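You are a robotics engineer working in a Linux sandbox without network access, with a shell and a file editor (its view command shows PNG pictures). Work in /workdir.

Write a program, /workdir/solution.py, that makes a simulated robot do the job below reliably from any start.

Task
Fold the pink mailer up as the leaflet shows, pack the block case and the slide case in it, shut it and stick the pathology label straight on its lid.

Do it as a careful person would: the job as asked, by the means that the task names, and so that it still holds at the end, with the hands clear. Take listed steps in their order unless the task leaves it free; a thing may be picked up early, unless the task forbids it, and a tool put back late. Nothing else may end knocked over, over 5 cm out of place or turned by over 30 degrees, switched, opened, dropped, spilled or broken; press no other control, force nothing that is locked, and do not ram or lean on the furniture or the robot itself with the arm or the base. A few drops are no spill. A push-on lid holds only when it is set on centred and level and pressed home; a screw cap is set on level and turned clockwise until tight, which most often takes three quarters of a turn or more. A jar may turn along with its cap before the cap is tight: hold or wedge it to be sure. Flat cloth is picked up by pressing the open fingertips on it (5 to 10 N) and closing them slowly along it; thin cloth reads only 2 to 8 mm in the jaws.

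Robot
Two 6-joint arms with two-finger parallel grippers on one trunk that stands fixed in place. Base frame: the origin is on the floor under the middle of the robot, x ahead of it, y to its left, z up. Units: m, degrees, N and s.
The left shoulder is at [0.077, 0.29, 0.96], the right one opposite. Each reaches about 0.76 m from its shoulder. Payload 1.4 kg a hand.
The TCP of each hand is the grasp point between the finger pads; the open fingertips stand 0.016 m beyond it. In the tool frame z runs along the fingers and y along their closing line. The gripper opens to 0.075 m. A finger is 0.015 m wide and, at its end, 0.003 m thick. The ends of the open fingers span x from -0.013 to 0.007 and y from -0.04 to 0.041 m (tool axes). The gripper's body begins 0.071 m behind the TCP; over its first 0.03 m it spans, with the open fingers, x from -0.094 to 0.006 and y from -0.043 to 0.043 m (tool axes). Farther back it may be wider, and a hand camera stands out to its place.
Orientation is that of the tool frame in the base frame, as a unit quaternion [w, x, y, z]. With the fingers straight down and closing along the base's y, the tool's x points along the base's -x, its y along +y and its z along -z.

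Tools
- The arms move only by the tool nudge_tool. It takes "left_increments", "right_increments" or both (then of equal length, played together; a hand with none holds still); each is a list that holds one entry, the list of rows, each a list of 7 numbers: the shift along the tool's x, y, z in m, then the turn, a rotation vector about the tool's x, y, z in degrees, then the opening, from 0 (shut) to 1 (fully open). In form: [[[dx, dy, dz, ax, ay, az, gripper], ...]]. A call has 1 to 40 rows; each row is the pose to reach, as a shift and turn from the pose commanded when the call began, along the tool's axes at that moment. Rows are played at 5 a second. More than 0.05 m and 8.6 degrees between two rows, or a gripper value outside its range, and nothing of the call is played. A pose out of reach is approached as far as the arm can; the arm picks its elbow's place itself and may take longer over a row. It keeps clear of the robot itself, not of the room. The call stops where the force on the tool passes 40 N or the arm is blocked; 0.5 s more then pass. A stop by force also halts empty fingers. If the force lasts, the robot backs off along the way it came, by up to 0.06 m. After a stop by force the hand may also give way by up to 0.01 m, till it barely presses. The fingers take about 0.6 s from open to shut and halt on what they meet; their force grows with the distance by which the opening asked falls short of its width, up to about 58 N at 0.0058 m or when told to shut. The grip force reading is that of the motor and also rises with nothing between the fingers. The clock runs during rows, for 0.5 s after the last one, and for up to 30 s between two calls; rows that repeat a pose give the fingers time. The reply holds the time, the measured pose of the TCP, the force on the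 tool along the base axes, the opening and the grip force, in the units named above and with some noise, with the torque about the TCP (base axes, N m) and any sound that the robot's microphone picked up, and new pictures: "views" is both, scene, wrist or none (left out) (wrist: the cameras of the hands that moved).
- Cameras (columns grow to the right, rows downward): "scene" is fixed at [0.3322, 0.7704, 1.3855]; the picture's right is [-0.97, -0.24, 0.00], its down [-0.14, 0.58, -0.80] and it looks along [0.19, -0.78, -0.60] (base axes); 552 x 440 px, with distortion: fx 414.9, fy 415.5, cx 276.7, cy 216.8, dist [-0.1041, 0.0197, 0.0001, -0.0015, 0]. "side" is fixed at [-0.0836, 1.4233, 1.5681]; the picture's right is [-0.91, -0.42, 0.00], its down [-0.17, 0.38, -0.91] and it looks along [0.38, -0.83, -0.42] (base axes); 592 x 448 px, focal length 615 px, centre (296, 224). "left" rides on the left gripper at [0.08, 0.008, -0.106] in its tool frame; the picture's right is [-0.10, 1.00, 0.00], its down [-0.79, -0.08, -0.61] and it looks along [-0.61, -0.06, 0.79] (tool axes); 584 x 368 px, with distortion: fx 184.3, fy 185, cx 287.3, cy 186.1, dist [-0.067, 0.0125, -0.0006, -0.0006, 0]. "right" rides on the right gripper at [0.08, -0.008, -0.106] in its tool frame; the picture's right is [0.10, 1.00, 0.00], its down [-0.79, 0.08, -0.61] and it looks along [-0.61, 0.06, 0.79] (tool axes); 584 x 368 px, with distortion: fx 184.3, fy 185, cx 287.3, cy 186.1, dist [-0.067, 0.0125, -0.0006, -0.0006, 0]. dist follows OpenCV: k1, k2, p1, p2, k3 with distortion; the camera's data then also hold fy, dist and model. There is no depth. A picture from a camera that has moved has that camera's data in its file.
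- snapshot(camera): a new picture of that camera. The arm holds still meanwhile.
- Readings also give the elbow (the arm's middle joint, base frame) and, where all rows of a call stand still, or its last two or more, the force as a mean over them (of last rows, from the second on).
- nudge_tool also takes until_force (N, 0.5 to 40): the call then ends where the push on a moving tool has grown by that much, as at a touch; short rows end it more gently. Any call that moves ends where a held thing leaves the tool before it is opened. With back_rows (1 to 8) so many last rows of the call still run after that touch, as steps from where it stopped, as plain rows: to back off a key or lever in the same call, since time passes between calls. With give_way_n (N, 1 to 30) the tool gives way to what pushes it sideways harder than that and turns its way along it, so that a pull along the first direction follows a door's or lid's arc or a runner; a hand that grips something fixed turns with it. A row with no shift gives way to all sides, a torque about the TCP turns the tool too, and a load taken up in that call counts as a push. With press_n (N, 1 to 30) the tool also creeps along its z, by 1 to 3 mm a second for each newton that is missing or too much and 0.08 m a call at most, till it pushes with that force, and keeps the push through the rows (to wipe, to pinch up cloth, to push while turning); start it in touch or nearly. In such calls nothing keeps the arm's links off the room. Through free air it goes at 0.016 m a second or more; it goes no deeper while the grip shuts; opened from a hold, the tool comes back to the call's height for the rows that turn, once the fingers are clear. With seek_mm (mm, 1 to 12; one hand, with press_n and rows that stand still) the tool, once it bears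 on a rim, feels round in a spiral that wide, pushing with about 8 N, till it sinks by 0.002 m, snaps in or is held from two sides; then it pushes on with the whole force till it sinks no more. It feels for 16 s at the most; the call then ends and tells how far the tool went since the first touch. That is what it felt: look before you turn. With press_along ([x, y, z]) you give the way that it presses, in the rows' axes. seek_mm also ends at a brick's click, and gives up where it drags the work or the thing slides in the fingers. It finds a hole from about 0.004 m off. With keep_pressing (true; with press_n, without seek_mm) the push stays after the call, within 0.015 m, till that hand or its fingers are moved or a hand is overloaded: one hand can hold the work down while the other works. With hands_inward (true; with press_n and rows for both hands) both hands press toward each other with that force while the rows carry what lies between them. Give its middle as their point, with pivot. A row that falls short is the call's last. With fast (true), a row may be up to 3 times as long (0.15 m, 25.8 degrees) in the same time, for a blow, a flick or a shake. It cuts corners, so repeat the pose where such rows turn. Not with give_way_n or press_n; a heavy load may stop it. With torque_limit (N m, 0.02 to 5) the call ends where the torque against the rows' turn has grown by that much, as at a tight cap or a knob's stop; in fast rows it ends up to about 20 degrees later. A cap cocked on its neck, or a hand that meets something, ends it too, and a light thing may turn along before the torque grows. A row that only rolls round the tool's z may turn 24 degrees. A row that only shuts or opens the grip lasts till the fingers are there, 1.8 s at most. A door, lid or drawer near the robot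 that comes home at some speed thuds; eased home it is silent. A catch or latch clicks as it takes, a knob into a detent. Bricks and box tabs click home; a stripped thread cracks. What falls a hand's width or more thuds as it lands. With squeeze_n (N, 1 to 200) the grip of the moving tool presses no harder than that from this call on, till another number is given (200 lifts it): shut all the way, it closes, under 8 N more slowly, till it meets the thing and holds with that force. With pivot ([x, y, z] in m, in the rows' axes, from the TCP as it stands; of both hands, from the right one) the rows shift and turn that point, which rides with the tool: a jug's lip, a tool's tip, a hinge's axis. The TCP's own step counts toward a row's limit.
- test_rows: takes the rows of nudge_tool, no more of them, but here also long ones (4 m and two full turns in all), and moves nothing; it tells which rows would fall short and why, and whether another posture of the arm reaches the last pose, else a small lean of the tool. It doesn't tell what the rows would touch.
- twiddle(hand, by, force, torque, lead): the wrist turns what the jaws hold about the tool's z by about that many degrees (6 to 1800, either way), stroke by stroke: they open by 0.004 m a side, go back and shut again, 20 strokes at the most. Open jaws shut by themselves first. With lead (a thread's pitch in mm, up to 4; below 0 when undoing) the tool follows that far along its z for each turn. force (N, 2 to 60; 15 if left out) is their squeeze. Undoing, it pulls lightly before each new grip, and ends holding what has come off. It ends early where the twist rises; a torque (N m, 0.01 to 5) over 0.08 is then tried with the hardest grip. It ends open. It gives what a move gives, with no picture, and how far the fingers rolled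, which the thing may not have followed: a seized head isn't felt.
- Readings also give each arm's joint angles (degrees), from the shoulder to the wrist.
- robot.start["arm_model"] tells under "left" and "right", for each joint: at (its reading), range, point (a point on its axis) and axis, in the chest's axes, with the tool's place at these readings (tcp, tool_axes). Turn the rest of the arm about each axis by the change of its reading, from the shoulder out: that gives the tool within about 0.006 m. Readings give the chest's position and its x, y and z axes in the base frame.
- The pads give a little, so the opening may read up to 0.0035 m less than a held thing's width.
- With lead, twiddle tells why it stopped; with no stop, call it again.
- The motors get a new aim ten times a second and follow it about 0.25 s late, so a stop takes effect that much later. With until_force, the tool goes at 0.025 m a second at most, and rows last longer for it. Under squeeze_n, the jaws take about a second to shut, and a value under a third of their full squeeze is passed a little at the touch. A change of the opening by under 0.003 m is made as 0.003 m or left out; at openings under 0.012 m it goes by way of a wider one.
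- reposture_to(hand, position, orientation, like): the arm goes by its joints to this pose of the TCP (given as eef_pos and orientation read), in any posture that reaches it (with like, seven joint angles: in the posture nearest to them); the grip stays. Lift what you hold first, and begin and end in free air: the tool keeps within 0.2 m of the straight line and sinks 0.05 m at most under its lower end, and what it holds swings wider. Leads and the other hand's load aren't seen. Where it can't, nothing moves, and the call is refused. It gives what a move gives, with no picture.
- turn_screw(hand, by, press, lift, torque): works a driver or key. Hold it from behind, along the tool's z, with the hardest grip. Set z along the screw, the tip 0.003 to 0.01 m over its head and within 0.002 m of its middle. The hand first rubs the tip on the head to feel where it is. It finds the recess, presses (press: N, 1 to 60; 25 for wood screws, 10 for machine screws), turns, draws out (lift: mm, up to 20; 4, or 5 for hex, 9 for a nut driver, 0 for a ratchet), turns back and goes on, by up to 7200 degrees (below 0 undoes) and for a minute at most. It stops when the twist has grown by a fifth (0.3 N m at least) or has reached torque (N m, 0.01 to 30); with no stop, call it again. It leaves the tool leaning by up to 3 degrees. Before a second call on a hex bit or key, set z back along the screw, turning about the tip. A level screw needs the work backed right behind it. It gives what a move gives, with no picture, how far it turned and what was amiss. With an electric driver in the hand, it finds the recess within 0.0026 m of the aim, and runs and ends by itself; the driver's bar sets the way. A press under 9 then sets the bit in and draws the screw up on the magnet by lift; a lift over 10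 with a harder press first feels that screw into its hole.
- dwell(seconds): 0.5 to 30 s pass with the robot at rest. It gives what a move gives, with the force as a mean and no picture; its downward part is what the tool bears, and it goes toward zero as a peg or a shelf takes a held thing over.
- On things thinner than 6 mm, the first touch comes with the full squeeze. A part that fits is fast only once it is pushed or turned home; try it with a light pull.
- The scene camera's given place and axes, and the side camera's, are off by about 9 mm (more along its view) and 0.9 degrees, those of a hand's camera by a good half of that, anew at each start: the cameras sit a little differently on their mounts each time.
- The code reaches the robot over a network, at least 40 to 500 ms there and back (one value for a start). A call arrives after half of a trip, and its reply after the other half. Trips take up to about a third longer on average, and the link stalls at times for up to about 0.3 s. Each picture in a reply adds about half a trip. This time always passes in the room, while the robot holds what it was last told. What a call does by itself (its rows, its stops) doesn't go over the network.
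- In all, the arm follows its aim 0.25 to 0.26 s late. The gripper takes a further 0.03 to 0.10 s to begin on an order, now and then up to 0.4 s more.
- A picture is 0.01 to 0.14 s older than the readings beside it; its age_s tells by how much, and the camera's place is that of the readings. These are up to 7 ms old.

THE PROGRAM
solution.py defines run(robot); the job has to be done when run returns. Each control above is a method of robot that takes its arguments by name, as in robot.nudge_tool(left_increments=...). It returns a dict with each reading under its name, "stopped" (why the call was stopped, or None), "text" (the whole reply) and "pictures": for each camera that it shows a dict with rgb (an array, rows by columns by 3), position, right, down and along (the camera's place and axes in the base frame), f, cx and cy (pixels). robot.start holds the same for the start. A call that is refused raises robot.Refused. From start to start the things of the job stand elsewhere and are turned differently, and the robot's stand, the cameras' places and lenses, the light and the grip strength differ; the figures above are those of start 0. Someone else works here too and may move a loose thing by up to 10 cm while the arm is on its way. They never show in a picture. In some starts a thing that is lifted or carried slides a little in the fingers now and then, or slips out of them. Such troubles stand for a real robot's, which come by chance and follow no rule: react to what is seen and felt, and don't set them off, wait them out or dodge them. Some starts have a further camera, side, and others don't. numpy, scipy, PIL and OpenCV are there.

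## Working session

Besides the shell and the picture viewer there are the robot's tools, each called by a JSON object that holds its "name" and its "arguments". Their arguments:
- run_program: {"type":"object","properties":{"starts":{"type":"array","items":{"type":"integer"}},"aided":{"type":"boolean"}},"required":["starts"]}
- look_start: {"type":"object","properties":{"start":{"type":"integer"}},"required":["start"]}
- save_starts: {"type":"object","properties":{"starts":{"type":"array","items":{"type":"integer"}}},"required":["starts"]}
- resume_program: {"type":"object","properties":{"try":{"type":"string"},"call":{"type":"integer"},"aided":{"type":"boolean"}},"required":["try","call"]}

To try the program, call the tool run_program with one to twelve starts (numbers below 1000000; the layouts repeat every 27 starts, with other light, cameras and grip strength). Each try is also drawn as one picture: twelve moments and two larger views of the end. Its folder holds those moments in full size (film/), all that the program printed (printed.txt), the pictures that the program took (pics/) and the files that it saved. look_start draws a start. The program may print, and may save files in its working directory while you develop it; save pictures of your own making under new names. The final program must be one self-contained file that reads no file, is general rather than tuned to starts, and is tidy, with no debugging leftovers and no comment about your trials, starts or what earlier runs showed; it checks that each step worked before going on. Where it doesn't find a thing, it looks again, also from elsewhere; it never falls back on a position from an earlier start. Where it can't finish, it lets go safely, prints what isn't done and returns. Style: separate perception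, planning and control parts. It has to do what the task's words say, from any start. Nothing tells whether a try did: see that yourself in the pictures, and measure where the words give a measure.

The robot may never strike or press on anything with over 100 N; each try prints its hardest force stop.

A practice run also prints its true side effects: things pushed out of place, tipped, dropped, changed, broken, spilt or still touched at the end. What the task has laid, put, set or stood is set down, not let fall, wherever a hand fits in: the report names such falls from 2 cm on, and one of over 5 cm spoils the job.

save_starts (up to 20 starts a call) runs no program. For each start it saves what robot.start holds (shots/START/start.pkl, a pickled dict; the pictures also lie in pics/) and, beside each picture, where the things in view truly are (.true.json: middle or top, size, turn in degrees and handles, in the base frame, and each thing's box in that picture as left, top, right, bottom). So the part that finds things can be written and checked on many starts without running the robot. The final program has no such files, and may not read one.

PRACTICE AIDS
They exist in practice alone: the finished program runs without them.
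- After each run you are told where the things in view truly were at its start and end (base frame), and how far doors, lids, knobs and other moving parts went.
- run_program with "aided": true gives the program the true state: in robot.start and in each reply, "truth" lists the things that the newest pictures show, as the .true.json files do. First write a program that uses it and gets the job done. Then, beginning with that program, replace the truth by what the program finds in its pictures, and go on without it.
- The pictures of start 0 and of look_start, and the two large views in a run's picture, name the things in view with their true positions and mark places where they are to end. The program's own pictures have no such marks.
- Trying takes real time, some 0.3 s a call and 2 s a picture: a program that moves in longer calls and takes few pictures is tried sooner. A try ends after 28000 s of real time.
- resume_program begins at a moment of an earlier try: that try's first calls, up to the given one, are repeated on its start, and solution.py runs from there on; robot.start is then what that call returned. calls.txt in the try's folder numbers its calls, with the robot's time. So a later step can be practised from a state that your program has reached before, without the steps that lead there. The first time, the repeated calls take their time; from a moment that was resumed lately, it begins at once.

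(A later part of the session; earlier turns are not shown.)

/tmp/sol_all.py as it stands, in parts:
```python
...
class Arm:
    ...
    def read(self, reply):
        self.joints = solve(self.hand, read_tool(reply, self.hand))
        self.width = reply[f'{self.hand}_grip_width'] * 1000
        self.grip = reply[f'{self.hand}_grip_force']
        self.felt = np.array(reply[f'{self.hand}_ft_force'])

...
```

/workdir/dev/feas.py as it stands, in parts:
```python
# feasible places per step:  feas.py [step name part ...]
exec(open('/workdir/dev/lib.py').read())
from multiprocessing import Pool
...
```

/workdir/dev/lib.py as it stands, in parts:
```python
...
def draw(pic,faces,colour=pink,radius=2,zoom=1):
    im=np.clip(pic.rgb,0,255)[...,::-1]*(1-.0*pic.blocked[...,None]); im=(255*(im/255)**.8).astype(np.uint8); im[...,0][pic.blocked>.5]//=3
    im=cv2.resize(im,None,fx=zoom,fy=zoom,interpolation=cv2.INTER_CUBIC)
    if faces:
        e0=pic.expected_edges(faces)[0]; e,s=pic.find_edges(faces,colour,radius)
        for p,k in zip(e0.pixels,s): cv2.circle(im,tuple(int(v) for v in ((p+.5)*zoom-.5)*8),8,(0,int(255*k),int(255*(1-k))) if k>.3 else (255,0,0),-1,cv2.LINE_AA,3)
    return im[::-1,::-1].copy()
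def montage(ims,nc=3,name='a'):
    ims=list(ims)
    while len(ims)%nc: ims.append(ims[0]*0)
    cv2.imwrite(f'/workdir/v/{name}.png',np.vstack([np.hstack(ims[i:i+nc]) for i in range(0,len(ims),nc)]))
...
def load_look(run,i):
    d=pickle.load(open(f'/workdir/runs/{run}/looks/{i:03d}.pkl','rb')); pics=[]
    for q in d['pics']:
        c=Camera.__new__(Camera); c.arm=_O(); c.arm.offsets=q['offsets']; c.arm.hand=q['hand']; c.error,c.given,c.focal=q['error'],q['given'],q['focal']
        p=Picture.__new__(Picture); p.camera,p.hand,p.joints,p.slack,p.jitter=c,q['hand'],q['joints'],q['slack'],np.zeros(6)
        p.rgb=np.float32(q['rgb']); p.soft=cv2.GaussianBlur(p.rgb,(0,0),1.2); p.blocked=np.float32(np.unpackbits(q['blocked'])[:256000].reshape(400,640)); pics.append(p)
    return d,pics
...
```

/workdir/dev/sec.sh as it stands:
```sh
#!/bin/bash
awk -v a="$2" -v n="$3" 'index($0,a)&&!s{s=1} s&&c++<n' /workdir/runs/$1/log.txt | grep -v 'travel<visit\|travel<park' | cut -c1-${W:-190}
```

```bash
cd /workdir; cat src/c_ctl.py
```

```text
# ----------------------------------------------------------------------------------------------
# Control
# ----------------------------------------------------------------------------------------------

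# A place on a path: the tool's true pose, the gap of the jaws, the force that the tips are to
# exert, and the mm per row or the number of rows in which to get there. None keeps what was.
Way = namedtuple('Way', 'tool gap force step rows', defaults=(None, None, None, 20.0, None))
NO_FORCE = np.zeros(3)


def read_tool(reply, hand):
    w, x, y, z = reply[f'{hand}_orientation']
    return pose(Rotation.from_quat([x, y, z, w]).as_matrix(), np.multiply(reply[f'{hand}_eef_pos'], 1000))


class Arm:
    """One arm's readings, its last orders and what is known of its errors."""

    def __init__(self, hand, reply):
        self.hand = hand
        self.offsets = np.zeros(6)
        self.read(reply)
        self.restart(read_tool(reply, hand))
        self.gap, self.adrift = self.width, False

    def read(self, reply):
        self.joints = solve(self.hand, read_tool(reply, self.hand))
        self.width = reply[f'{self.hand}_grip_width'] * 1000
        self.grip = reply[f'{self.hand}_grip_force']
        self.felt = np.array(reply[f'{self.hand}_ft_force'])

    def restart(self, command):
        self.command, self.goal, self.force, self.lead = command, self.tool, NO_FORCE, np.zeros(6)

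    def correct(self, offsets):
        """Take on a better estimate of how the joints stand off their readings."""
        self.offsets = offsets
        self.goal = self.tool

    @property
    def tool(self):
        return forward(self.hand, self.joints + self.offsets)

    @property
    def lag(self):
        """Where the fingertips stand from where they are meant to be."""
        return apply(self.tool, TIP) - apply(self.goal, TIP)

    def expand(self, ways):
        """One (tool, gap, force) for each row."""
        rows, (tool, gap, force) = [], (self.goal, self.gap, self.force)
        for way in ways:
            end = [old if new is None else new for old, new in zip((tool, gap, force), way)]
            distance, angle = apart(tool, end[0])
            count = way.rows or max(1, int(np.ceil(max(distance / way.step, angle / 7))))
            for share in np.arange(1, count + 1) / count:
                rows.append((blend(tool, end[0], share), gap + (end[1] - gap) * share,
                             force + (end[2] - force) * share))
            tool, gap, force = end
        return rows

    def commands(self, rows):
        """The poses to order so that the soft, sticking joints follow the rows."""
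        if self.force.any():
            joints, lead = solve(self.hand, self.goal) - self.offsets, self.lead
        else:
            joints = self.joints
            lead = np.clip(solve(self.hand, self.command) - joints, -JOINT_PLAY, JOINT_PLAY)
        commands = []
        for tool, gap, force in rows:
            if joint_room(self.hand, tool) < -6:
                raise Failure(f'a pose is out of the {self.hand} arm\'s reach')
            true = solve(self.hand, tool)
            lead = np.clip(lead + 10 * (true - self.offsets - joints), -JOINT_PLAY, JOINT_PLAY)
            joints = true - self.offsets
            aim = joints + lead
            if force.any():
                aim = aim + yielding(self.hand, true, force)
            commands.append((forward(self.hand, np.clip(aim, *(JOINT_RANGE + (0.5, -0.5)).T)), gap))
        (self.goal, self.gap, self.force), self.lead = rows[-1], lead
        return commands


class Arms(dict):
    """Moves both arms along paths."""

    def __init__(self, robot):
        super().__init__({hand: Arm(hand, robot.start) for hand in HANDS})
        self.robot = robot
        self.clicks = 0

    def take(self, reply):
        for arm in self.values():
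            arm.read(reply)
        return self.listen(reply)

    def listen(self, reply):
        self.clicks += 'click' in reply['text']
        return reply

    def snapshot(self, hand):
        return self.listen(self.robot.snapshot(camera=hand))['pictures'][hand]

    def move(self, hold=1, options=None, **paths):
        plans = {hand: self[hand].expand(ways) for hand, ways in paths.items()}
        count = max(map(len, plans.values())) + hold
        plans = {hand: self[hand].commands(rows + rows[-1:] * (count - len(rows)))
                 for hand, rows in plans.items()}
        self.send([dict(zip(plans, row)) for row in zip(*plans.values())], options or {})

    def jaws(self, hand, gap, rows=2, **options):
        """Open or shut the jaws and leave the arm as it is."""
        self[hand].gap = gap
        self.send([{hand: (self[hand].command, gap)}] * rows, options)

    def send(self, rows, options):
        """Play rows to their end. A stop makes both arms go slack, so an idle one is then ordered anew."""
        idle = {hand: (arm.command, arm.gap) for hand, arm in self.items() if hand not in rows[0]}
        for _ in range(len(rows) // 30 + 8):
            rows = self.shortened(rows)
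            played, stopped = self.play(rows[:40], options)
            rows = [{**idle, **row} if stopped else row for row in rows[played:]]
            if not rows:
                return
        self.give_up('it was stopped again and again')

    def shortened(self, rows):
        """The rows, split where a step would be too long."""
        parted, last = [], {hand: self[hand].command for hand in rows[0]}
        for row in rows:
            lengths = [apart(last[hand], row[hand][0]) for hand in row]
            parts = int(max(max(distance / 48, angle / 8.4) for distance, angle in lengths)) + 1
            parted += [{hand: (blend(last[hand], tool, (part + 1) / parts), gap) for hand, (tool, gap) in row.items()}
                       for part in range(parts)]
            last = {hand: row[hand][0] for hand in row}
        return parted

    def nudge(self, rows, options):
        increments = {f'{hand}_increments': [[
            [*map(float, to_twist(inverse(self[hand].command) @ tool) / (1000, 1000, 1000, 1, 1, 1)),
             float(np.clip(gap / STROKE, 0, 1))] for tool, gap in (row[hand] for row in rows)]] for hand in rows[0]}
        reply = self.take(self.robot.nudge_tool(**increments, **options))
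        for hand, arm in self.items():
            if reply['stopped']:
                arm.command, arm.adrift = read_tool(reply, hand), True
            elif hand in rows[0]:
                arm.command = rows[-1][hand][0]
        return reply

    def play(self, rows, options):
        """Make one call. Returns how many rows are done with, and whether it was stopped.

        Card that slips off a finger stops a call, and a row that falls short ends it."""
        before = {hand: (self[hand].command, None) for hand in rows[0]}
        reply = self.nudge(rows, options)
        if reply['stopped']:
            slipped = re.search(r'row (\d+).*held thing left', reply['stopped'])
            return (int(slipped[1]) - 1, True) if slipped else self.give_up(reply['stopped'])
        misses = re.findall(r'(left|right) hand out of reach.*?row (\d+).*?short by ([\d.]+) m', reply['text'])
        if not misses:
            return len(rows), False
        last, lacks = int(misses[0][1]), {hand: 1000 * float(metres) for hand, _, metres in misses}
        for hand, (tool, _) in rows[last - 1].items():
            start = [before, *rows][last - 1][hand][0]
            self[hand].command = blend(tool, start, min(1, lacks.get(hand, 0) / (apart(tool, start)[0] + 1e-3)))
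            self[hand].adrift = True
        return (last, False) if max(lacks.values()) <= 12 else self.give_up('out of reach')

    def give_up(self, reason):
        for arm in self.values():
            arm.restart(arm.command)
        raise Failure(f'a move was cut short: {reason}')

    def realign(self, hand):
        """After a row fell short, the pose that the robot holds is known only roughly. It lies midway
        between where the sticking joints come to rest from one side and from the other."""
        arm, rests = self[hand], []
        joints = solve(hand, arm.command)
        for side in (1, -1):
            self.send([{hand: (forward(hand, joints + side * off), arm.gap)} for off in (3, 3, 2.2, 1.5, 1, 0.5, 0, 0)], {})
            rests.append(arm.joints)
        arm.command, arm.adrift = forward(hand, np.mean(rests, 0)), False

    def settle(self, *hands, within=2.5):
        """Repeat the goal until the readings agree with it."""
        for _ in range(2):
            off = [hand for hand in hands if np.linalg.norm(self[hand].lag) > within]
            if not off:
                break
            self.move(**{hand: [Way()] for hand in off})

    def wait(self, seconds):
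        self.take(self.robot.dwell(seconds=seconds))
```

```bash
cd /workdir; ls runs/081_start46/pics | grep '^4[6-9]' | tr '\n' ' '; ls runs/081_start46/film; python3 - <<'E'
import cv2,glob,numpy as np
r='/workdir/runs/081_start46/'
fs=sorted(glob.glob(r+'pics/46[89]*right.png')+glob.glob(r+'pics/470*right.png'))[-1:]+sorted(glob.glob(r+'pics/49[2-3]*right.png'))[-1:]
ims=[cv2.imread(f)[::-1,::-1] for f in fs]; print(fs)
f=cv2.imread(r+'film.png'); print(f.shape)
cv2.imwrite('/workdir/v/a.png',np.hstack(ims))
E
```

```text
461_scene.json 461_scene.png 463_scene.json 463_scene.png 465_scene.json 465_scene.png 467_scene.json 467_scene.png 470_scene.json 470_scene.png 472_scene.json 472_scene.png 476_left.json 476_left.png 477_right.json 477_right.png 485_left.json 485_left.png 486_right.json 486_right.png 493_left.json 493_left.png 494_right.json 494_right.png 497_right.json 497_right.png 499_right.json 499_right.png 00_0s.png
01_374s.png
02_528s.png
03_602s.png
04_623s.png
05_644s.png
06_694s.png
07_721s.png
08_741s.png
09_758s.png
10_938s.png
11_1115s.png
[]
(1000, 1280, 3)Traceback (most recent call last):
  File "<stdin>", line 6, in <module>
    return _nx.concatenate(arrs, 1, dtype=dtype, casting=casting)
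           ~~~~~~~~~~~~~~~^^^^^^^^^^^^^^^^^^^^^^^^^^^^^^^^^^^^^^^
ValueError: need at least one array to concatenate
```

View /workdir/v/a.png

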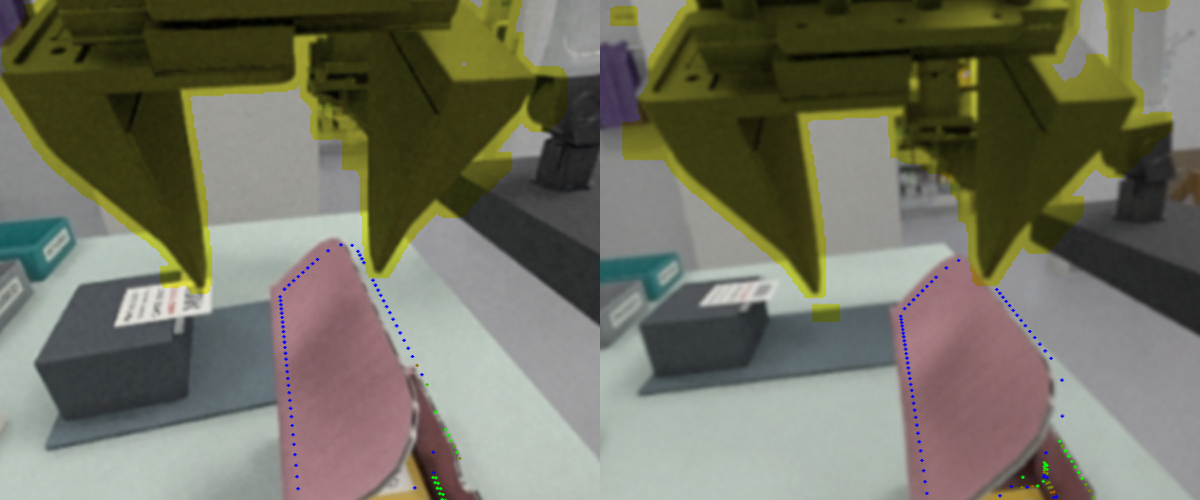

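```bash
cd /workdir; cat > dev/mont.py <<'E'
# mont.py RUN item...  item: L<look index>[.k] or a pics/film file glob ; optional crop x0,y0,x1,y1 after @
exec(open('/workdir/dev/lib.py').read())
r=sys.argv[1]; ims=[]
for it in sys.argv[2:]:
    it,*crop=it.split('@')
    if it[0]=='L':
        i,*k=it[1:].split('.'); d,p=load_look(r,int(i)); im=draw(p[int(k[0]) if k else 0],None)
    else:
        f=sorted(glob.glob(f'/workdir/runs/{r}/pics/{it}*.png')+glob.glob(f'/workdir/runs/{r}/film/{it}*.png'))[0]; im=cv2.imread(f)
        if 'left' in f or 'right' in f: im=im[::-1,::-1]
    if crop: x0,y0,x1,y1=map(int,crop[0].split(',')); im=im[y0:y1,x0:x1]
    W=int(os.environ.get('W',560)); H=int(W*.66); s=min(W/im.shape[1],H/im.shape[0]); im=cv2.resize(im,None,fx=s,fy=s,interpolation=cv2.INTER_CUBIC)[:H,:W]
    o=np.zeros((H,W,3),np.uint8); o[:im.shape[0],:im.shape[1]]=im; cv2.putText(o,it,(4,14),0,.5,(0,255,255)); ims.append(o)
montage(ims,min(int(os.environ.get('NC',2)),len(ims)))
E
python3 dev/mont.py 081_start46 L40 L41 L47 11_
```

```text
(no output)
```

View /workdir/v/a.png

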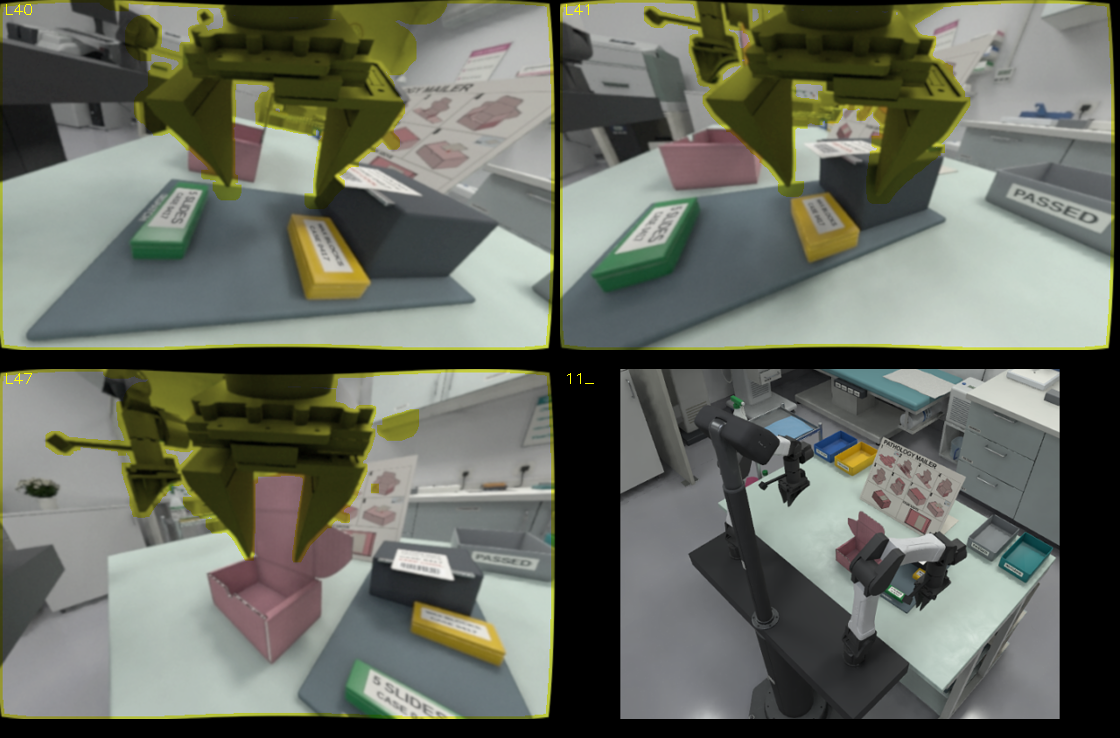

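```bash
cd /workdir; grep -l draw_near runs/*/log.txt | head; for r in runs/07[67]* runs/08*; do echo -n "$(basename $r | sed 's/_start/:/') $(grep 'choose.*raise_back<close' $r/log.txt | head -3 | sed 's/np.float64//; s/.*choose \([0-9]*\) [^[]*\[\([-0-9]*\), (*\([0-9]*\).*/\2>\3/' | tr '\n' ' ') | "; done; echo; sed -n 1,3p runs/081_start8/calls.txt | cut -c1-200; grep -n '^ *29[01]' runs/081_start8/calls.txt | cut -c1-600; cat src/b_kin.py | sed -n 1,75p
```

```text
076:10 8>55 20>68 -3>86  | 076:11  | 076:12 8>55 -8>86  | 076:3  | 076:5 8>55 20>68 -3>86  | 076:6 8>55 20>68 -3>86  | 076:7 8>55 -8>86  | 076:9  | 077:13 8>55 20>68 -3>86  | 077:14 8>55 -3>86  | 077:15 8>55 20>68 -3>86  | 077:16  | 077:18 8>55 -8>86  | 077:19 8>55 -8>86  | 077:21 2>61 -3>86  | 077:22 8>55 -3>86  | 077:24 8>55 20>68 -3>86  | 077:26 14>49 20>65 2>86  | 077:3  | 077:9 8>56 20>68 -3>86  | 080:0 8>55 -3>86  | 080:1 14>49 20>65 20>73  | 080:10 8>55 20>68 -3>86  | 080:16 8>55 -8>86  | 080:19 8>55 -8>86  | 080:2 8>55 -8>86 8>86  | 080:26 14>49 20>65 2>86  | 080:3 8>55 -8>86  | 080:4 8>55 -3>86  | 080:5 8>55 20>68 2>86  | 080:6 8>55 20>68 -3>86  | 080:7 8>55 -8>86  | 081:17 8>54 20>68 -3>86  | 081:23 8>56 20>68 -3>86  | 081:25 8>55 2>61 -8>86  | 081:28 14>49 20>65 2>86  | 081:29 8>55 -8>86  | 081:30 8>55 -8>86 8>86  | 081:34 8>55 -8>86  | 081:37 8>55 20>68 -3>86  | 081:46 2>62 -8>86  | 081:47 8>55 -3>86  | 081:53 14>49 20>65 2>86  | 081:8 8>55 -8>86  | 
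1 1.9 s nudge_tool
2 3.5 s nudge_tool
3 4.5 s nudge_tool
290:290 493.3 s nudge_tool
291:291 494.4 s nudge_tool
# ----------------------------------------------------------------------------------------------
# The arms
# ----------------------------------------------------------------------------------------------

HANDS = ('left', 'right')
OTHER = {'left': 'right', 'right': 'left'}
DOWN = np.diag([-1.0, 1, -1])
JOINT_RANGE = np.array([[-148, 173], [-88, 118], [22, 175], [-88, 88], [2, 178], [-118, 118]])
JOINT_PLAY = np.array([0.37, 1.2, 0.8, 0.75, 0.68, 0.73])
JOINT_STIFFNESS = np.array([80, 80, 80, 10, 10, 10]) * 1000.0
TIP_STIFFNESS = 0.22
MOST_STRAIN = 21.5
UPPER_ARM, FOREARM, WRIST_LINK = np.array([0, 0, 264]), np.array([245, 0, 60]), np.array([0, 0, -74])
WRIST_TO_TCP = np.array([44, 0, 166.4])
STROKE = 75.0
TIP, PAD = np.array([1.5, 0, 16]), np.array([0, 0, 9])
FINGER_Z = np.array([-60, -54, -48, -36, -24, -12, 0, 16])
FINGER_BACK = np.array([-94, -90, -74, -52, -40, -28, -16, -4])
FINGER_THICKNESS = np.array([25, 23, 21, 15, 11, 7, 4, 2.5])
FOREARM_SPHERES = np.linspace((-231, 0, 37), (17, 0, 0), 8)
WRIST_SPHERES = np.array([(68, 0, -11), (69, 0, 17), (30, 0, -9), (-5, 0, -1), (-41, 0, 7)])
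HAND_SPHERES = np.array([(-3, 0, 25), (126, 0, 42), (125, 0, 62), (-45, 0, 114), (2, 0, 111), (49, 0, 108)])
RADII = np.array([47] * 8 + [31, 31, 27, 27, 27] + [30, 5, 5, 10, 10, 10])
TRUNK_BLOCKS = ((184, 406, 865), (119, 406, 961), (80, 210, 1400))


def shoulder(hand):
    return np.array([60, -300 * SIDES[hand], 960])


def links(hand, joints):
    """The elbow, the two wrist joints and the tool's rotation."""
    sign = -SIDES[hand]
    swing = turn(Z, -sign * joints[0])
    pitch = swing @ turn(Y, joints[1] + joints[2] + joints[3] - 180)
    elbow = shoulder(hand) + swing @ (20 * X + turn(Y, joints[1]) @ UPPER_ARM)
    wrist = elbow + swing @ turn(Y, joints[1] + joints[2] - 90) @ FOREARM
    rotation = pitch @ turn(X, sign * (joints[4] - 90)) @ turn(Z, sign * joints[5]) @ DOWN
    return elbow, wrist, wrist + pitch @ WRIST_LINK, rotation


def forward(hand, joints):
    _, _, wrist, rotation = links(hand, joints)
    return pose(rotation, wrist + rotation @ WRIST_TO_TCP)


def solve(hand, tool):
    """The joint angles for a pose of the tool, or None beyond the arm's length."""
    sign = -SIDES[hand]
    wrist = apply(tool, -WRIST_TO_TCP) - shoulder(hand)
    swing = np.degrees(np.arctan2(wrist[1], wrist[0]))
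    back = turn(Z, -swing)
    rest = back @ tool[:3, :3] @ DOWN
    pitch, tilt, roll = np.degrees([np.arctan2(rest[0, 2], rest[2, 2]),
                                    -np.arcsin(np.clip(rest[1, 2], -1, 1)),
                                    np.arctan2(rest[1, 0], rest[1, 1])])
    x, _, z = back @ wrist - 20 * X - turn(Y, pitch) @ WRIST_LINK
    upper, fore = np.linalg.norm(UPPER_ARM), np.linalg.norm(FOREARM)
    cosine = (x * x + z * z - upper ** 2 - fore ** 2) / (2 * upper * fore)
    if abs(cosine) > 1:
        return None
    bend = np.arccos(cosine)
    lift = np.degrees(np.arctan2(x, z) - np.arctan2(fore * np.sin(bend), upper + fore * cosine))
    elbow = np.degrees(bend + np.arctan2(FOREARM[2], FOREARM[0]))
    return np.array([-sign * swing, lift, elbow, pitch + 180 - lift - elbow,
                     90 + sign * tilt, sign * roll])


def joint_room(hand, tool):
    """How many degrees the joint nearest to its limit has left."""
    joints = solve(hand, tool)
    if joints is None:
        return -90.0
    return min((joints - JOINT_RANGE[:, 0]).min(), (JOINT_RANGE[:, 1] - joints).min())
```

```bash
cd /workdir; cat dev/lid.sh; dev/lid.sh 081_start53 | cut -c1-175; grep -B2 '== shutting the lid' runs/081_start*/log.txt | grep true | sed 's/| err.*//; s/log.txt-   true//; s/F=.*\(Lid\|Tk\)/\1/; s/RFE.*RW/RW/; s/LFE.*LW/LW/'
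```

```text
#!/bin/bash
awk -v N=${2:-1} '/^== shutting/{n++} n==N' /workdir/runs/$1*/log.txt | grep -v "park\|choose" | sed 's/follow<//; s/<shut_lid//; s/Lid=[0-9-]* //; s/Tk=[0-9]* a/a/; s/[RL][FB]E=[0-9?]* //g; s/[RL][OTI]=[0-9?-]* //g; s/clamp_tuck//; s/  */ /g' | cut -c1-170
== shutting the lid | call 578 920s
 580 let_go<withdraw R[63 -50 85] e[-1.2 1.5 -0.7] F[-1 1 0] w20.5 || Lid=-1
 585 travel<approach L[1 65 223] e[-0.8 -3.5 0.7] F[-1 -3 -1] w65.8 || a-1 t49 front[53 -21] rear[54 -39]
 SEE#61 0.68 0s [454.0 48.8 -89.5] moved[3.9 1.4 0.0]0.1 F=92 B=88 Tk=50 RW=91 LW=95
 true M(452 46 1|-91 t0) F=89? B=89 Tk=49 RW=92 LW=96 | err [-2.9 1.9 -2.5]1.5 RT=4
 589 tuck_in L[1 59 199] e[-0.4 -1.9 -0.7] F[1 3 1] w65.8 || a1 t49 front[39 -4] rear[29 -39]
 591 tuck_in L[2 46 193] e[-0.1 -2.4 -3.3] F[-0 3 1] w65.8 || a5 t51 front[37 -3] rear[20 -38]
 593 tuck_in L[0 38 187] e[-1.6 0.7 -3.9] F[1 2 1] w65.8 || B=91 a8 t57 front[36 -3] rear[13 -36]
 595 tuck_in L[-1 26 175] e[-3.0 -0.8 -5.1] F[1 3 2] w65.8 || a12 t67 front[35 -1] rear[0 -31]
 597 tuck_in L[-1 26 168] e[-3.0 2.2 -2.3] F[-0 3 3] w65.8 || a12 t79 front[35 -0] rear[-7 -29]
 599 tuck_in L[-1 25 163] e[-2.9 3.4 1.6] F[-1 3 3] w59.8 || a11 t88 front[35 1] rear[-10 -22]
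 600 travel<visit R[80 -96 207] e[0.6 -0.5 1.7] F[-0 2 0] w20.5
 SEE#62 0.61 1s [453.4 52.4 -89.4] moved[0.3 1.2 0.0]0.2 F=91 B=88 Tk=89 RW=94 LW=93
 true M(452 46 1|-91 t0) F=89 B=91 Tk=88 RW=92 LW=96 | err [-6.4 1.3 -2.5]1.6 LW=-3 B=-4 Lid=4
 603 tuck_in L[-3 17 149] e[-4.2 -0.1 -1.3] F[1 0 3] w48.8 || a8 t106 front[47 2] rear[-21 -2]
 605 tuck_in L[-3 22 139] e[-4.8 0.3 -4.2] F[-0 -1 3] w48.8 || a6 t118 front[50 3] rear[-31 -4]
 607 tuck_in L[-1 16 132] e[-2.5 -0.9 -10.5] F[1 3 3] w42.2 || a12 t125 front[48 1] rear[-37 0]
 609 tuck_in L[-1 15 132] e[-2.2 4.1 -5.4] F[-1 3 3] w42.0 || a13 t125 front[48 1] rear[-37 0]
 610 travel<visit R[80 -102 191] e[1.8 0.8 -4.1] F[1 0 1] w20.5
 SEE#63 0.66 1s [451.1 50.0 -88.3] moved[2.4 -2.3 0.0]1.1 F=90 B=89 Tk=124 RW=95 LW=93
 true M(452 46 1|-91 t0) F=89 B=91 Tk=125 RW=92 LW=96 | err [-4.0 -0.9 -2.5]2.7 B=-3 RW=3 Lid=4
 613 tuck_in L[-4 15 123] e[-5.6 11.4 -6.1] F[1 2 4] w42.2 || a17 t130 front[49 3] rear[-44 -3]
 615 tuck_in L[-4 16 120] e[-6.0 18.1 -2.5] F[0 2 3] w42.0 || a17 t134 front[52 3] rear[-47 -3]
 617 tuck_in L[-5 14 117] e[-6.5 22.5 1.9] F[1 2 3] w42.0 || a18 t136 front[57 2] rear[-48 -1]
 619 tuck_in L[-9 8 109] e[-10.4 22.8 3.3] F[1 1 2] w42.0 || M(441 49|-88 t0) a16 t136 front[70 2] rear[-50 7]
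 621 tuck_in L[-9 5 105] e[-11.0 24.3 8.2] F[-0 1 1] w42.2 || a21 t137 front[70 3] rear[-50 7]
 623 tuck_in L[-10 1 97] e[-11.5 23.8 10.3] F[1 1 2] w42.2 || a30 t136 front[71 4] rear[-52 6]
 625 tuck_in L[-11 1 96] e[-12.6 23.8 9.4] F[2 1 3] w42.2 || a30 t136 front[71 5] rear[-52 6]
 627 tuck_in L[-11 0 95] e[-12.5 23.3 9.0] F[0 2 3] w42.2 || a30 t136 front[72 5] rear[-52 7]
 629 tuck_in L[-11 0 95] e[-13.1 23.1 8.7] F[1 2 3] w42.2 || a30 t136 front[72 5] rear[-53 7]
 631 shut_lid L[0 -12 100] e[-1.4 13.4 11.0] F[1 -3 8] w42.5 || M(440 52|-90 t3) a23 t135 front[79 -12] rear[-49 24]
 633 shut_lid L[1 -7 106] e[-0.8 21.9 14.5] F[1 -2 8] w48.8 g11 || M(441 51|-89 t1) a10 t124 front[92 5] rear[-54 28]
 FAILURE the lid does not go down shut_lid
 634 let_go<withdraw L[-32 -25 123] e[-1.8 6.3 -0.0] F[1 1 -2] w48.4 g10
 635 let_go<withdraw L[-32 -34 162] e[-1.8 -2.9 -6.8] F[1 -0 -2] w48.4 g9
 639 travel<visit L[-87 -102 191] e[-4.1 -6.2 -4.3] F[1 1 -1] w50.8 g8
 SEE#64 0.09 5s NONE
 642 travel<visit L[-126 -75 174] e[-4.9 -4.8 -9.3] F[1 -2 -2] w50.8 g9
 SEE#65 0.05 5s NONE
 645 travel<visit L[-41 -118 198] e[-4.2 -8.2 -8.2] F[-1 -0 -2] w50.6 g7
 SEE#66 0.06 6s NONE
 648 travel<visit R[78 -99 196] e[1.5 1.6 0.5] F[-1 1 0] w20.5
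 SEE#67 0.04 6s NONE
 651 travel<visit R[117 -76 181] e[1.4 0.5 -2.6] F[-0 -0 2] w20.5
 SEE#68 0.08 6s NONE
 655 travel<visit R[29 -114 203] e[-0.2 -2.4 -2.8] F[2 -1 -1] w20.5
 SEE#69 0.08 5s NONE
 FAILURE the mailer is not to be seen look
 >> 658 stopped in row 1 (left hand): the held thing left the tool; the commanded pose is now the measured one
== end call 665 1051s M(277 299 73|-2 t26) F=90 B=90 Tk=121 RW=92 LW=96
runs/081_start17/ M(433 41 1|-87 t0) Tk=50? RW=101 LW=102? 
runs/081_start23/ M(407 25 2|-89 t0) Tk=49? RW=100 LW=93? 
runs/081_start28/ M(462 26 2|-88 t0) Tk=48? RW=98 LW=98? 
runs/081_start37/ M(411 23 2|-90 t0) Tk=49? RW=98 LW=98? 
runs/081_start47/ M(412 22 1|-90 t0) Tk=48? RW=98 LW=99? 
runs/081_start53/ M(452 46 2|-91 t0) Tk=49? RW=92 LW=96? 
```

```bash
cd /workdir; f(){ dev/sec.sh $1 "$2" $3 | sed 's/[RL][FB]E=[0-9?-]* //g; s/[RL][OTI]=[0-9?-]* //g; s/  */ /g' | cut -c1-140; }; f 081_start53 '== folding the right wing' 44; f 081_start23 '== folding the left wing' 24 | grep 'push_over'; f 081_start17 '== folding the right wing' 18| grep 'push_over'
```

```text
== folding the right wing | call 530 839s
 choose 8 fit_beside<hold_wall<push_over 12 [] [ 71. 142. 20. 8. 104. 16. 17. 179. 212.]
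 532 travel<push_over R[125 69 128] e[1.9 2.3 3.8] F[2 3 -0] w0.0 g38 || M(450 46|-91 t0) RW=7
 534 bend<push_over R[123 53 126] e[8.3 5.2 3.9] F[3 1 0] w0.0 g38 || RW=20
 536 bend<push_over R[90 24 125] e[-9.8 -4.8 3.7] F[1 2 -1] w0.0 g38 || RW=71
 538 bend<push_over R[75 21 118] e[-4.0 -3.2 -2.0] F[2 1 0] w0.0 g38 || RW=91
 540 bend<push_over R[60 31 125] e[-1.9 0.9 4.8] F[2 -3 1] w0.0 g38 || Tk=49 RW=116
 542 bend<push_over R[45 36 126] e[2.2 2.9 6.0] F[3 -2 2] w0.0 g38 || Lid=-5 RW=134
 544 bend<push_over R[38 51 126] e[1.9 4.4 7.1] F[1 -3 2] w0.0 g38 || RW=158
 547 push_over<set_wing R[108 4 132] e[-0.2 0.6 -0.7] F[-2 1 -1] w0.0 g38 || RW=92
 SEE#58 0.66 1s [450.4 51.4 -88.7] moved[0.3 -1.3 0.0]1.1 F=91 B=89 Tk=49 RW=91 LI=95
 true M(451 47 2|-90 t0) F=90 B=89 Tk=49? RW=92? | err [-4.4 -0.6 -2.5]1.3 RI=-5
== folding the left wing | call 549 871s
 550 let_go<set_wing L[-41 -50 91] e[1.5 -0.2 -0.7] F[0 -1 -1] w26.4
 choose 6 fit_beside<hold_wall<push_over 144 [] [159. 159. 17. 50. 94. 6. 36. 255. 288.]
 552 travel<approach R[42 -50 86] e[2.2 0.3 -0.8] F[2 -2 0] w26.0
 SEE#59 0.65 0s [453.8 55.4 -88.9] moved[-3.9 3.5 0.0]-0.2 F=90 B=89 Tk=50 RW=92 LI=95
 true M(451 47 1|-90 t0) F=90 B=89 Tk=49 RW=92 | err [-8.4 2.8 -2.5]1.1 RI=-5
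 556 hold_wall<push_over R[40 -49 48] e[0.5 1.3 1.0] F[-0 0 2] w26.0 || Lid=-1
 558 hold_wall<push_over R[43 -49 46] e[2.8 1.2 -0.9] F[1 1 19] w2.4 g51 || 
 561 travel<push_over L[-128 66 124] e[-4.3 1.3 -0.0] F[-3 2 -1] w0.0 g34 || LW=8
 563 bend<push_over L[-125 49 123] e[-9.2 2.8 1.0] F[-4 1 0] w0.0 g34 || LW=24
 565 bend<push_over L[-90 18 119] e[9.0 -8.5 -1.7] F[-2 1 1] w0.0 g34 || LW=75
 567 bend<push_over L[-70 19 120] e[7.0 -3.6 0.5] F[-2 -1 1] w0.0 g35 || LW=101
 569 bend<push_over L[-54 30 123] e[4.1 -0.3 3.9] F[-2 -2 2] w0.0 g34 || LW=125
 571 bend<push_over L[-39 39 125] e[0.5 3.6 5.8] F[-2 -1 2] w0.0 g35 || Lid=-4 LW=147
 573 bend<push_over L[-36 52 128] e[-1.5 5.1 9.0] F[-1 -3 1] w0.0 g35 || LW=165
 576 push_over<set_wing L[-110 2 135] e[-1.3 0.0 3.3] F[0 1 -1] w0.0 g35 || LW=96
 SEE#60 0.64 1s [452.6 52.7 -89.6] moved[-1.2 2.2 0.0]-0.9 F=90 B=87 Tk=50 RW=91 LW=98
 true M(452 46 2|-91 t0) F=89 B=89 Tk=49? RW=92 LW=96? | err [-6.7 0.4 -2.5]1.4 RI=-5
== shutting the lid | call 578 920s
 580 let_go<withdraw R[63 -50 85] e[-1.2 1.5 -0.7] F[-1 1 0] w20.5 || Lid=-1
 choose 20 shut_lid 4 ['.'] [ 47. 356. 20. 317. 237. 40. 83. 182. 186.]
 585 travel<approach L[1 65 223] e[-0.8 -3.5 0.7] F[-1 -3 -1] w65.8 || a-1 t49 front[53 -21] rear[54 -39]
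 SEE#61 0.68 0s [454.0 48.8 -89.5] moved[3.9 1.4 0.0]0.1 F=92 B=88 Tk=50 RW=91 LW=95
 true M(452 46 1|-91 t0) F=89? B=89 Tk=49 RW=92 LW=96 | err [-2.9 1.9 -2.5]1.5 RT=4
 589 follow<tuck_in L[1 59 199] e[-0.4 -1.9 -0.7] F[1 3 1] w65.8 || a1 t49 front[39 -4] rear[29 -39]
 591 follow<tuck_in L[2 46 193] e[-0.1 -2.4 -3.3] F[-0 3 1] w65.8 || Lid=5 Tk=51 a5 t51 front[37 -3] rear[20 -38]
 choose 5 fit_beside<hold_wall<push_over 144 [] [184. 119. 18. 50. 94. 5. 19. 163. 195.]
 644 hold_wall<push_over R[51 -49 48] e[1.2 -0.0 0.4] F[-0 1 1] w26.1 || Lid=-1
 646 hold_wall<push_over R[53 -49 46] e[3.5 0.2 -1.2] F[0 0 18] w2.3 g52 || M(405 27|-87 t0)
 648 travel<push_over L[-127 67 125] e[-3.4 1.1 0.7] F[-3 2 -0] w0.0 g40 || M(407 25|-89 t0) LW=11
 650 bend<push_over L[-122 49 123] e[-6.4 2.6 1.1] F[-3 2 1] w0.0 g40 || LW=29
 652 bend<push_over L[-90 19 120] e[8.7 -7.0 -0.8] F[-1 1 2] w0.0 g40 || LW=74
 654 bend<push_over L[-70 20 121] e[6.7 -2.2 0.8] F[-2 -1 2] w0.0 g40 || LW=100
 656 bend<push_over L[-54 32 126] e[3.8 2.4 6.4] F[-2 -1 1] w0.0 g40 || LW=123
 658 bend<push_over L[-39 41 127] e[-0.1 4.6 7.8] F[-1 -2 1] w0.0 g40 || Lid=-4 LW=144
 660 bend<push_over L[-37 54 127] e[-2.0 6.3 7.9] F[-0 -2 2] w0.0 g40 || LW=160
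 663 push_over<set_wing L[-109 2 135] e[-1.1 0.3 3.4] F[1 0 -2] w0.0 g40 || LW=93
 choose 2 fit_beside<hold_wall<push_over 12 [] [ 71. 115. 20. 2. 104. 17. 18. 108. 127.]
 462 travel<push_over R[128 70 126] e[4.1 2.2 2.8] F[3 2 0] w0.0 g37 || M(427 38|-88 t0) F=90 RW=7
 464 bend<push_over R[125 53 126] e[9.6 3.9 3.2] F[4 2 0] w0.0 g37 || RW=23
 466 bend<push_over R[88 22 123] e[-10.9 -8.3 1.5] F[1 1 1] w0.0 g37 || M(428 41|-87 t0) RW=75
 468 bend<push_over R[72 23 122] e[-3.6 -3.3 0.8] F[2 -1 0] w0.0 g37 || RW=97
 470 bend<push_over R[56 33 126] e[-3.9 -0.4 5.1] F[2 -3 1] w0.0 g37 || Lid=-3 Tk=50 RW=124
 472 bend<push_over R[40 39 127] e[-1.2 1.9 6.9] F[2 -2 1] w0.0 g37 || Lid=-5 RW=147
 474 bend<push_over R[34 54 126] e[-0.6 2.7 6.5] F[1 -2 1] w0.0 g37 || RW=171
 477 push_over<set_wing R[109 4 133] e[1.0 -1.8 -0.1] F[-0 1 -2] w0.0 g37 || RW=101
 choose 12 fit_beside<hold_wall<push_over 144 [] [167. 131. 20. 50. 66. 12. 24. 165. 187.]
```

```bash
cd /workdir; dev/lid.sh 081_start37 | sed -n '20,75p' | grep -v 'travel<visit' | cut -c1-150; python3 dev/mont.py 081_start37 $(ls runs/081_start37/looks | tail -12 | sed 's/.pkl//; s/^/L/' | sed -n '2p;6p;11p') 11_@100,100,500,400
```

```text
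 SEE#63 0.59 1s [412.9 21.4 -89.6] moved[-0.5 1.2 0.0]-0.6 F=91 B=90 Tk=120 RW=100 LW=97
 true M(413 23 1|-90 t0) F=90 B=91 Tk=116 RW=98 LW=98 | err [1.6 -0.1 -1.8]0.4 !! Tk=5
 692 tuck_in L[2 7 131] e[-0.4 6.1 3.6] F[-0 1 8] w42.9 g6 || a20 t116 front[44 3] rear[-34 -0]
 694 tuck_in L[2 4 128] e[-0.3 9.1 7.8] F[-0 -1 8] w43.2 g6 || a22 t116 front[44 3] rear[-36 -0]
 696 tuck_in L[1 -3 119] e[-1.5 7.6 6.6] F[0 -1 8] w43.2 g6 || a33 t116 front[41 4] rear[-40 -1]
 698 tuck_in L[0 -13 104] e[-2.7 4.1 0.7] F[0 -2 7] w42.9 g4 || M(417 25|-91 t0) a48 t116 front[36 4] rear[-43 -2]
 700 tuck_in L[-3 -13 93] e[-6.1 8.5 -1.2] F[2 -0 3] w42.4 || M(421 27|-91 t0) a58 t115 front[36 10] rear[-48 -3]
 702 tuck_in L[-7 -15 82] e[-10.2 9.5 -1.2] F[2 1 2] w42.4 || M(425 32|-91 t0) a66 t110 front[35 14] rear[-50 -3]
 704 shut_lid L[1 -22 84] e[-1.8 5.4 -3.2] F[-1 0 2] w42.4 || a69 t104 front[25 7] rear[-45 -1]
 706 shut_lid L[-1 -30 82] e[-4.3 1.7 -7.6] F[-1 -1 1] w49.7 || a75 t102 front[14 -6] rear[-43 1]
 708 shut_lid L[-3 -43 79] e[-5.9 -2.4 -5.7] F[1 2 2] w65.8 || M(418 34|-89 t0) a77 t101 front[15 -27] rear[-38 3]
 710 shut_lid L[-3 -45 72] e[-6.3 -1.2 -2.6] F[0 1 5] w68.9 || a81 t98 front[16 -28] rear[-39 3]
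 712 shut_lid L[-3 -42 68] e[-6.0 2.1 2.5] F[-3 -3 15] w68.6 || a84 t94 front[23 -27] rear[-38 5]
 714 shut_lid L[-5 -43 66] e[-7.7 1.7 0.2] F[-3 -3 21] w68.9 || B=87 a86 t93 front[26 -28] rear[-37 7]
 >> 715 stops so far: 1, the hardest at 40 N
 >> 715 stopped (left hand): the force on the tool passed its limit at 40 N (the readings are from after the stop); the commanded pose is now the meas
 >> 716 stops so far: 1, the hardest at 40 N
 717 let_up L[29 -7 161] e[25.9 37.4 70.1] F[-0 0 -0] w68.9 || B=91 a92 t88 front[-82 15] rear[-81 -104]
 >> 718 stops so far: 1, the hardest at 40 N
 719 rise L[25 -13 202] e[22.4 31.7 71.1] F[-1 -0 -1] w68.9 || a92 t88 front[-122 10] rear[-77 -145]
 >> 720 stops so far: 1, the hardest at 40 N
 SEE#64 0.65 2s [420.6 34.5 -89.4] moved[-2.8 -1.7 0.0]0.3 F=92 B=90 Tk=80 RW=100 LW=97
 true M(419 35 1|-89 t0) F=89 B=91? Tk=88 RW=98? LW=98 | err [0.5 1.6 -1.8]-0.4 !! F=3 Tk=-8
== peeling the label off | call 722 1364s
 >> 723 stops so far: 1, the hardest at 40 N
 723 travel<hover R[331 194 127] e[-1.8 -1.9 -2.0] F[0 -2 1] w29.4
 THING#65 label 0.61 [689.0 -293.7 823.6]-85.6 err[8.3 -5.6 0.6]0.4
 >> 725 stops so far: 1, the hardest at 40 N
 725 take_label R[329 234 84] e[-4.2 0.4 2.7] F[1 -2 0] w29.4
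 >> 726 stops so far: 1, the hardest at 40 N
 726 settle<take_label R[330 234 84] e[-3.7 0.8 3.0] F[-0 -2 2] w29.4
 >> 727 stops so far: 1, the hardest at 40 N
 727 settle<take_label R[330 234 85] e[-3.4 1.1 3.2] F[1 -2 1] w29.4
 >> 728 stops so far: 1, the hardest at 40 N
 728 take_label R[331 237 87] e[-2.2 1.2 1.5] F[-0 -1 -1] w29.4
 >> 729 stops so far: 1, the hardest at 40 N
 >> 730 stops so far: 1, the hardest at 40 N
 730 take_label R[333 188 168] e[-3.4 2.9 2.7] F[-0 2 -1] w0.3 g55
 HELD#66 label 0.00 [1.3 -0.0 -0.1]-0.0
== laying the label on the lid | call 731 1387s
 >> 732 stops so far: 1, the hardest at 40 N
 >> 733 stops so far: 1, the hardest at 40 N
 733 travel<lay_label R[15 -17 171] e[-4.6 -5.2 1.1] F[2 -1 0] w0.3 g55
 SEE#67 0.62 0s [421.0 33.0 -89.5] moved[1.5 0.4 0.0]-0.1 F=91 B=90 Tk=83 RW=100 LW=97
 true M(419 35 1|-89 t0) F=89 B=91 Tk=88 RW=98 LW=98 | err [2.1 2.0 -1.8]-0.5 !! Tk=-5
 >> 736 stops so far: 1, the hardest at 40 N
 736 lay_label R[20 -14 139] e[-0.5 -2.7 2.4] F[1 0 1] w0.3 g55
 >> 737 stops so far: 1, the hardest at 40 N
 737 settle<lay_label R[19 -14 139] e[-0.7 -2.4 2.3] F[1 -1 1] w0.3 g55
 >> 738 stops so far: 1, the hardest at 40 N
 738 settle<lay_label R[19 -14 139] e[-0.6 -2.3 2.3] F[1 -1 -0] w0.3 g54
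 >> 739 stops so far: 1, the hardest at 40 N
 HELD#68 label 0.70 [1.9 1.4 2.0]-0.7
 >> 741 stops so far: 1, the hardest at 40 N
```

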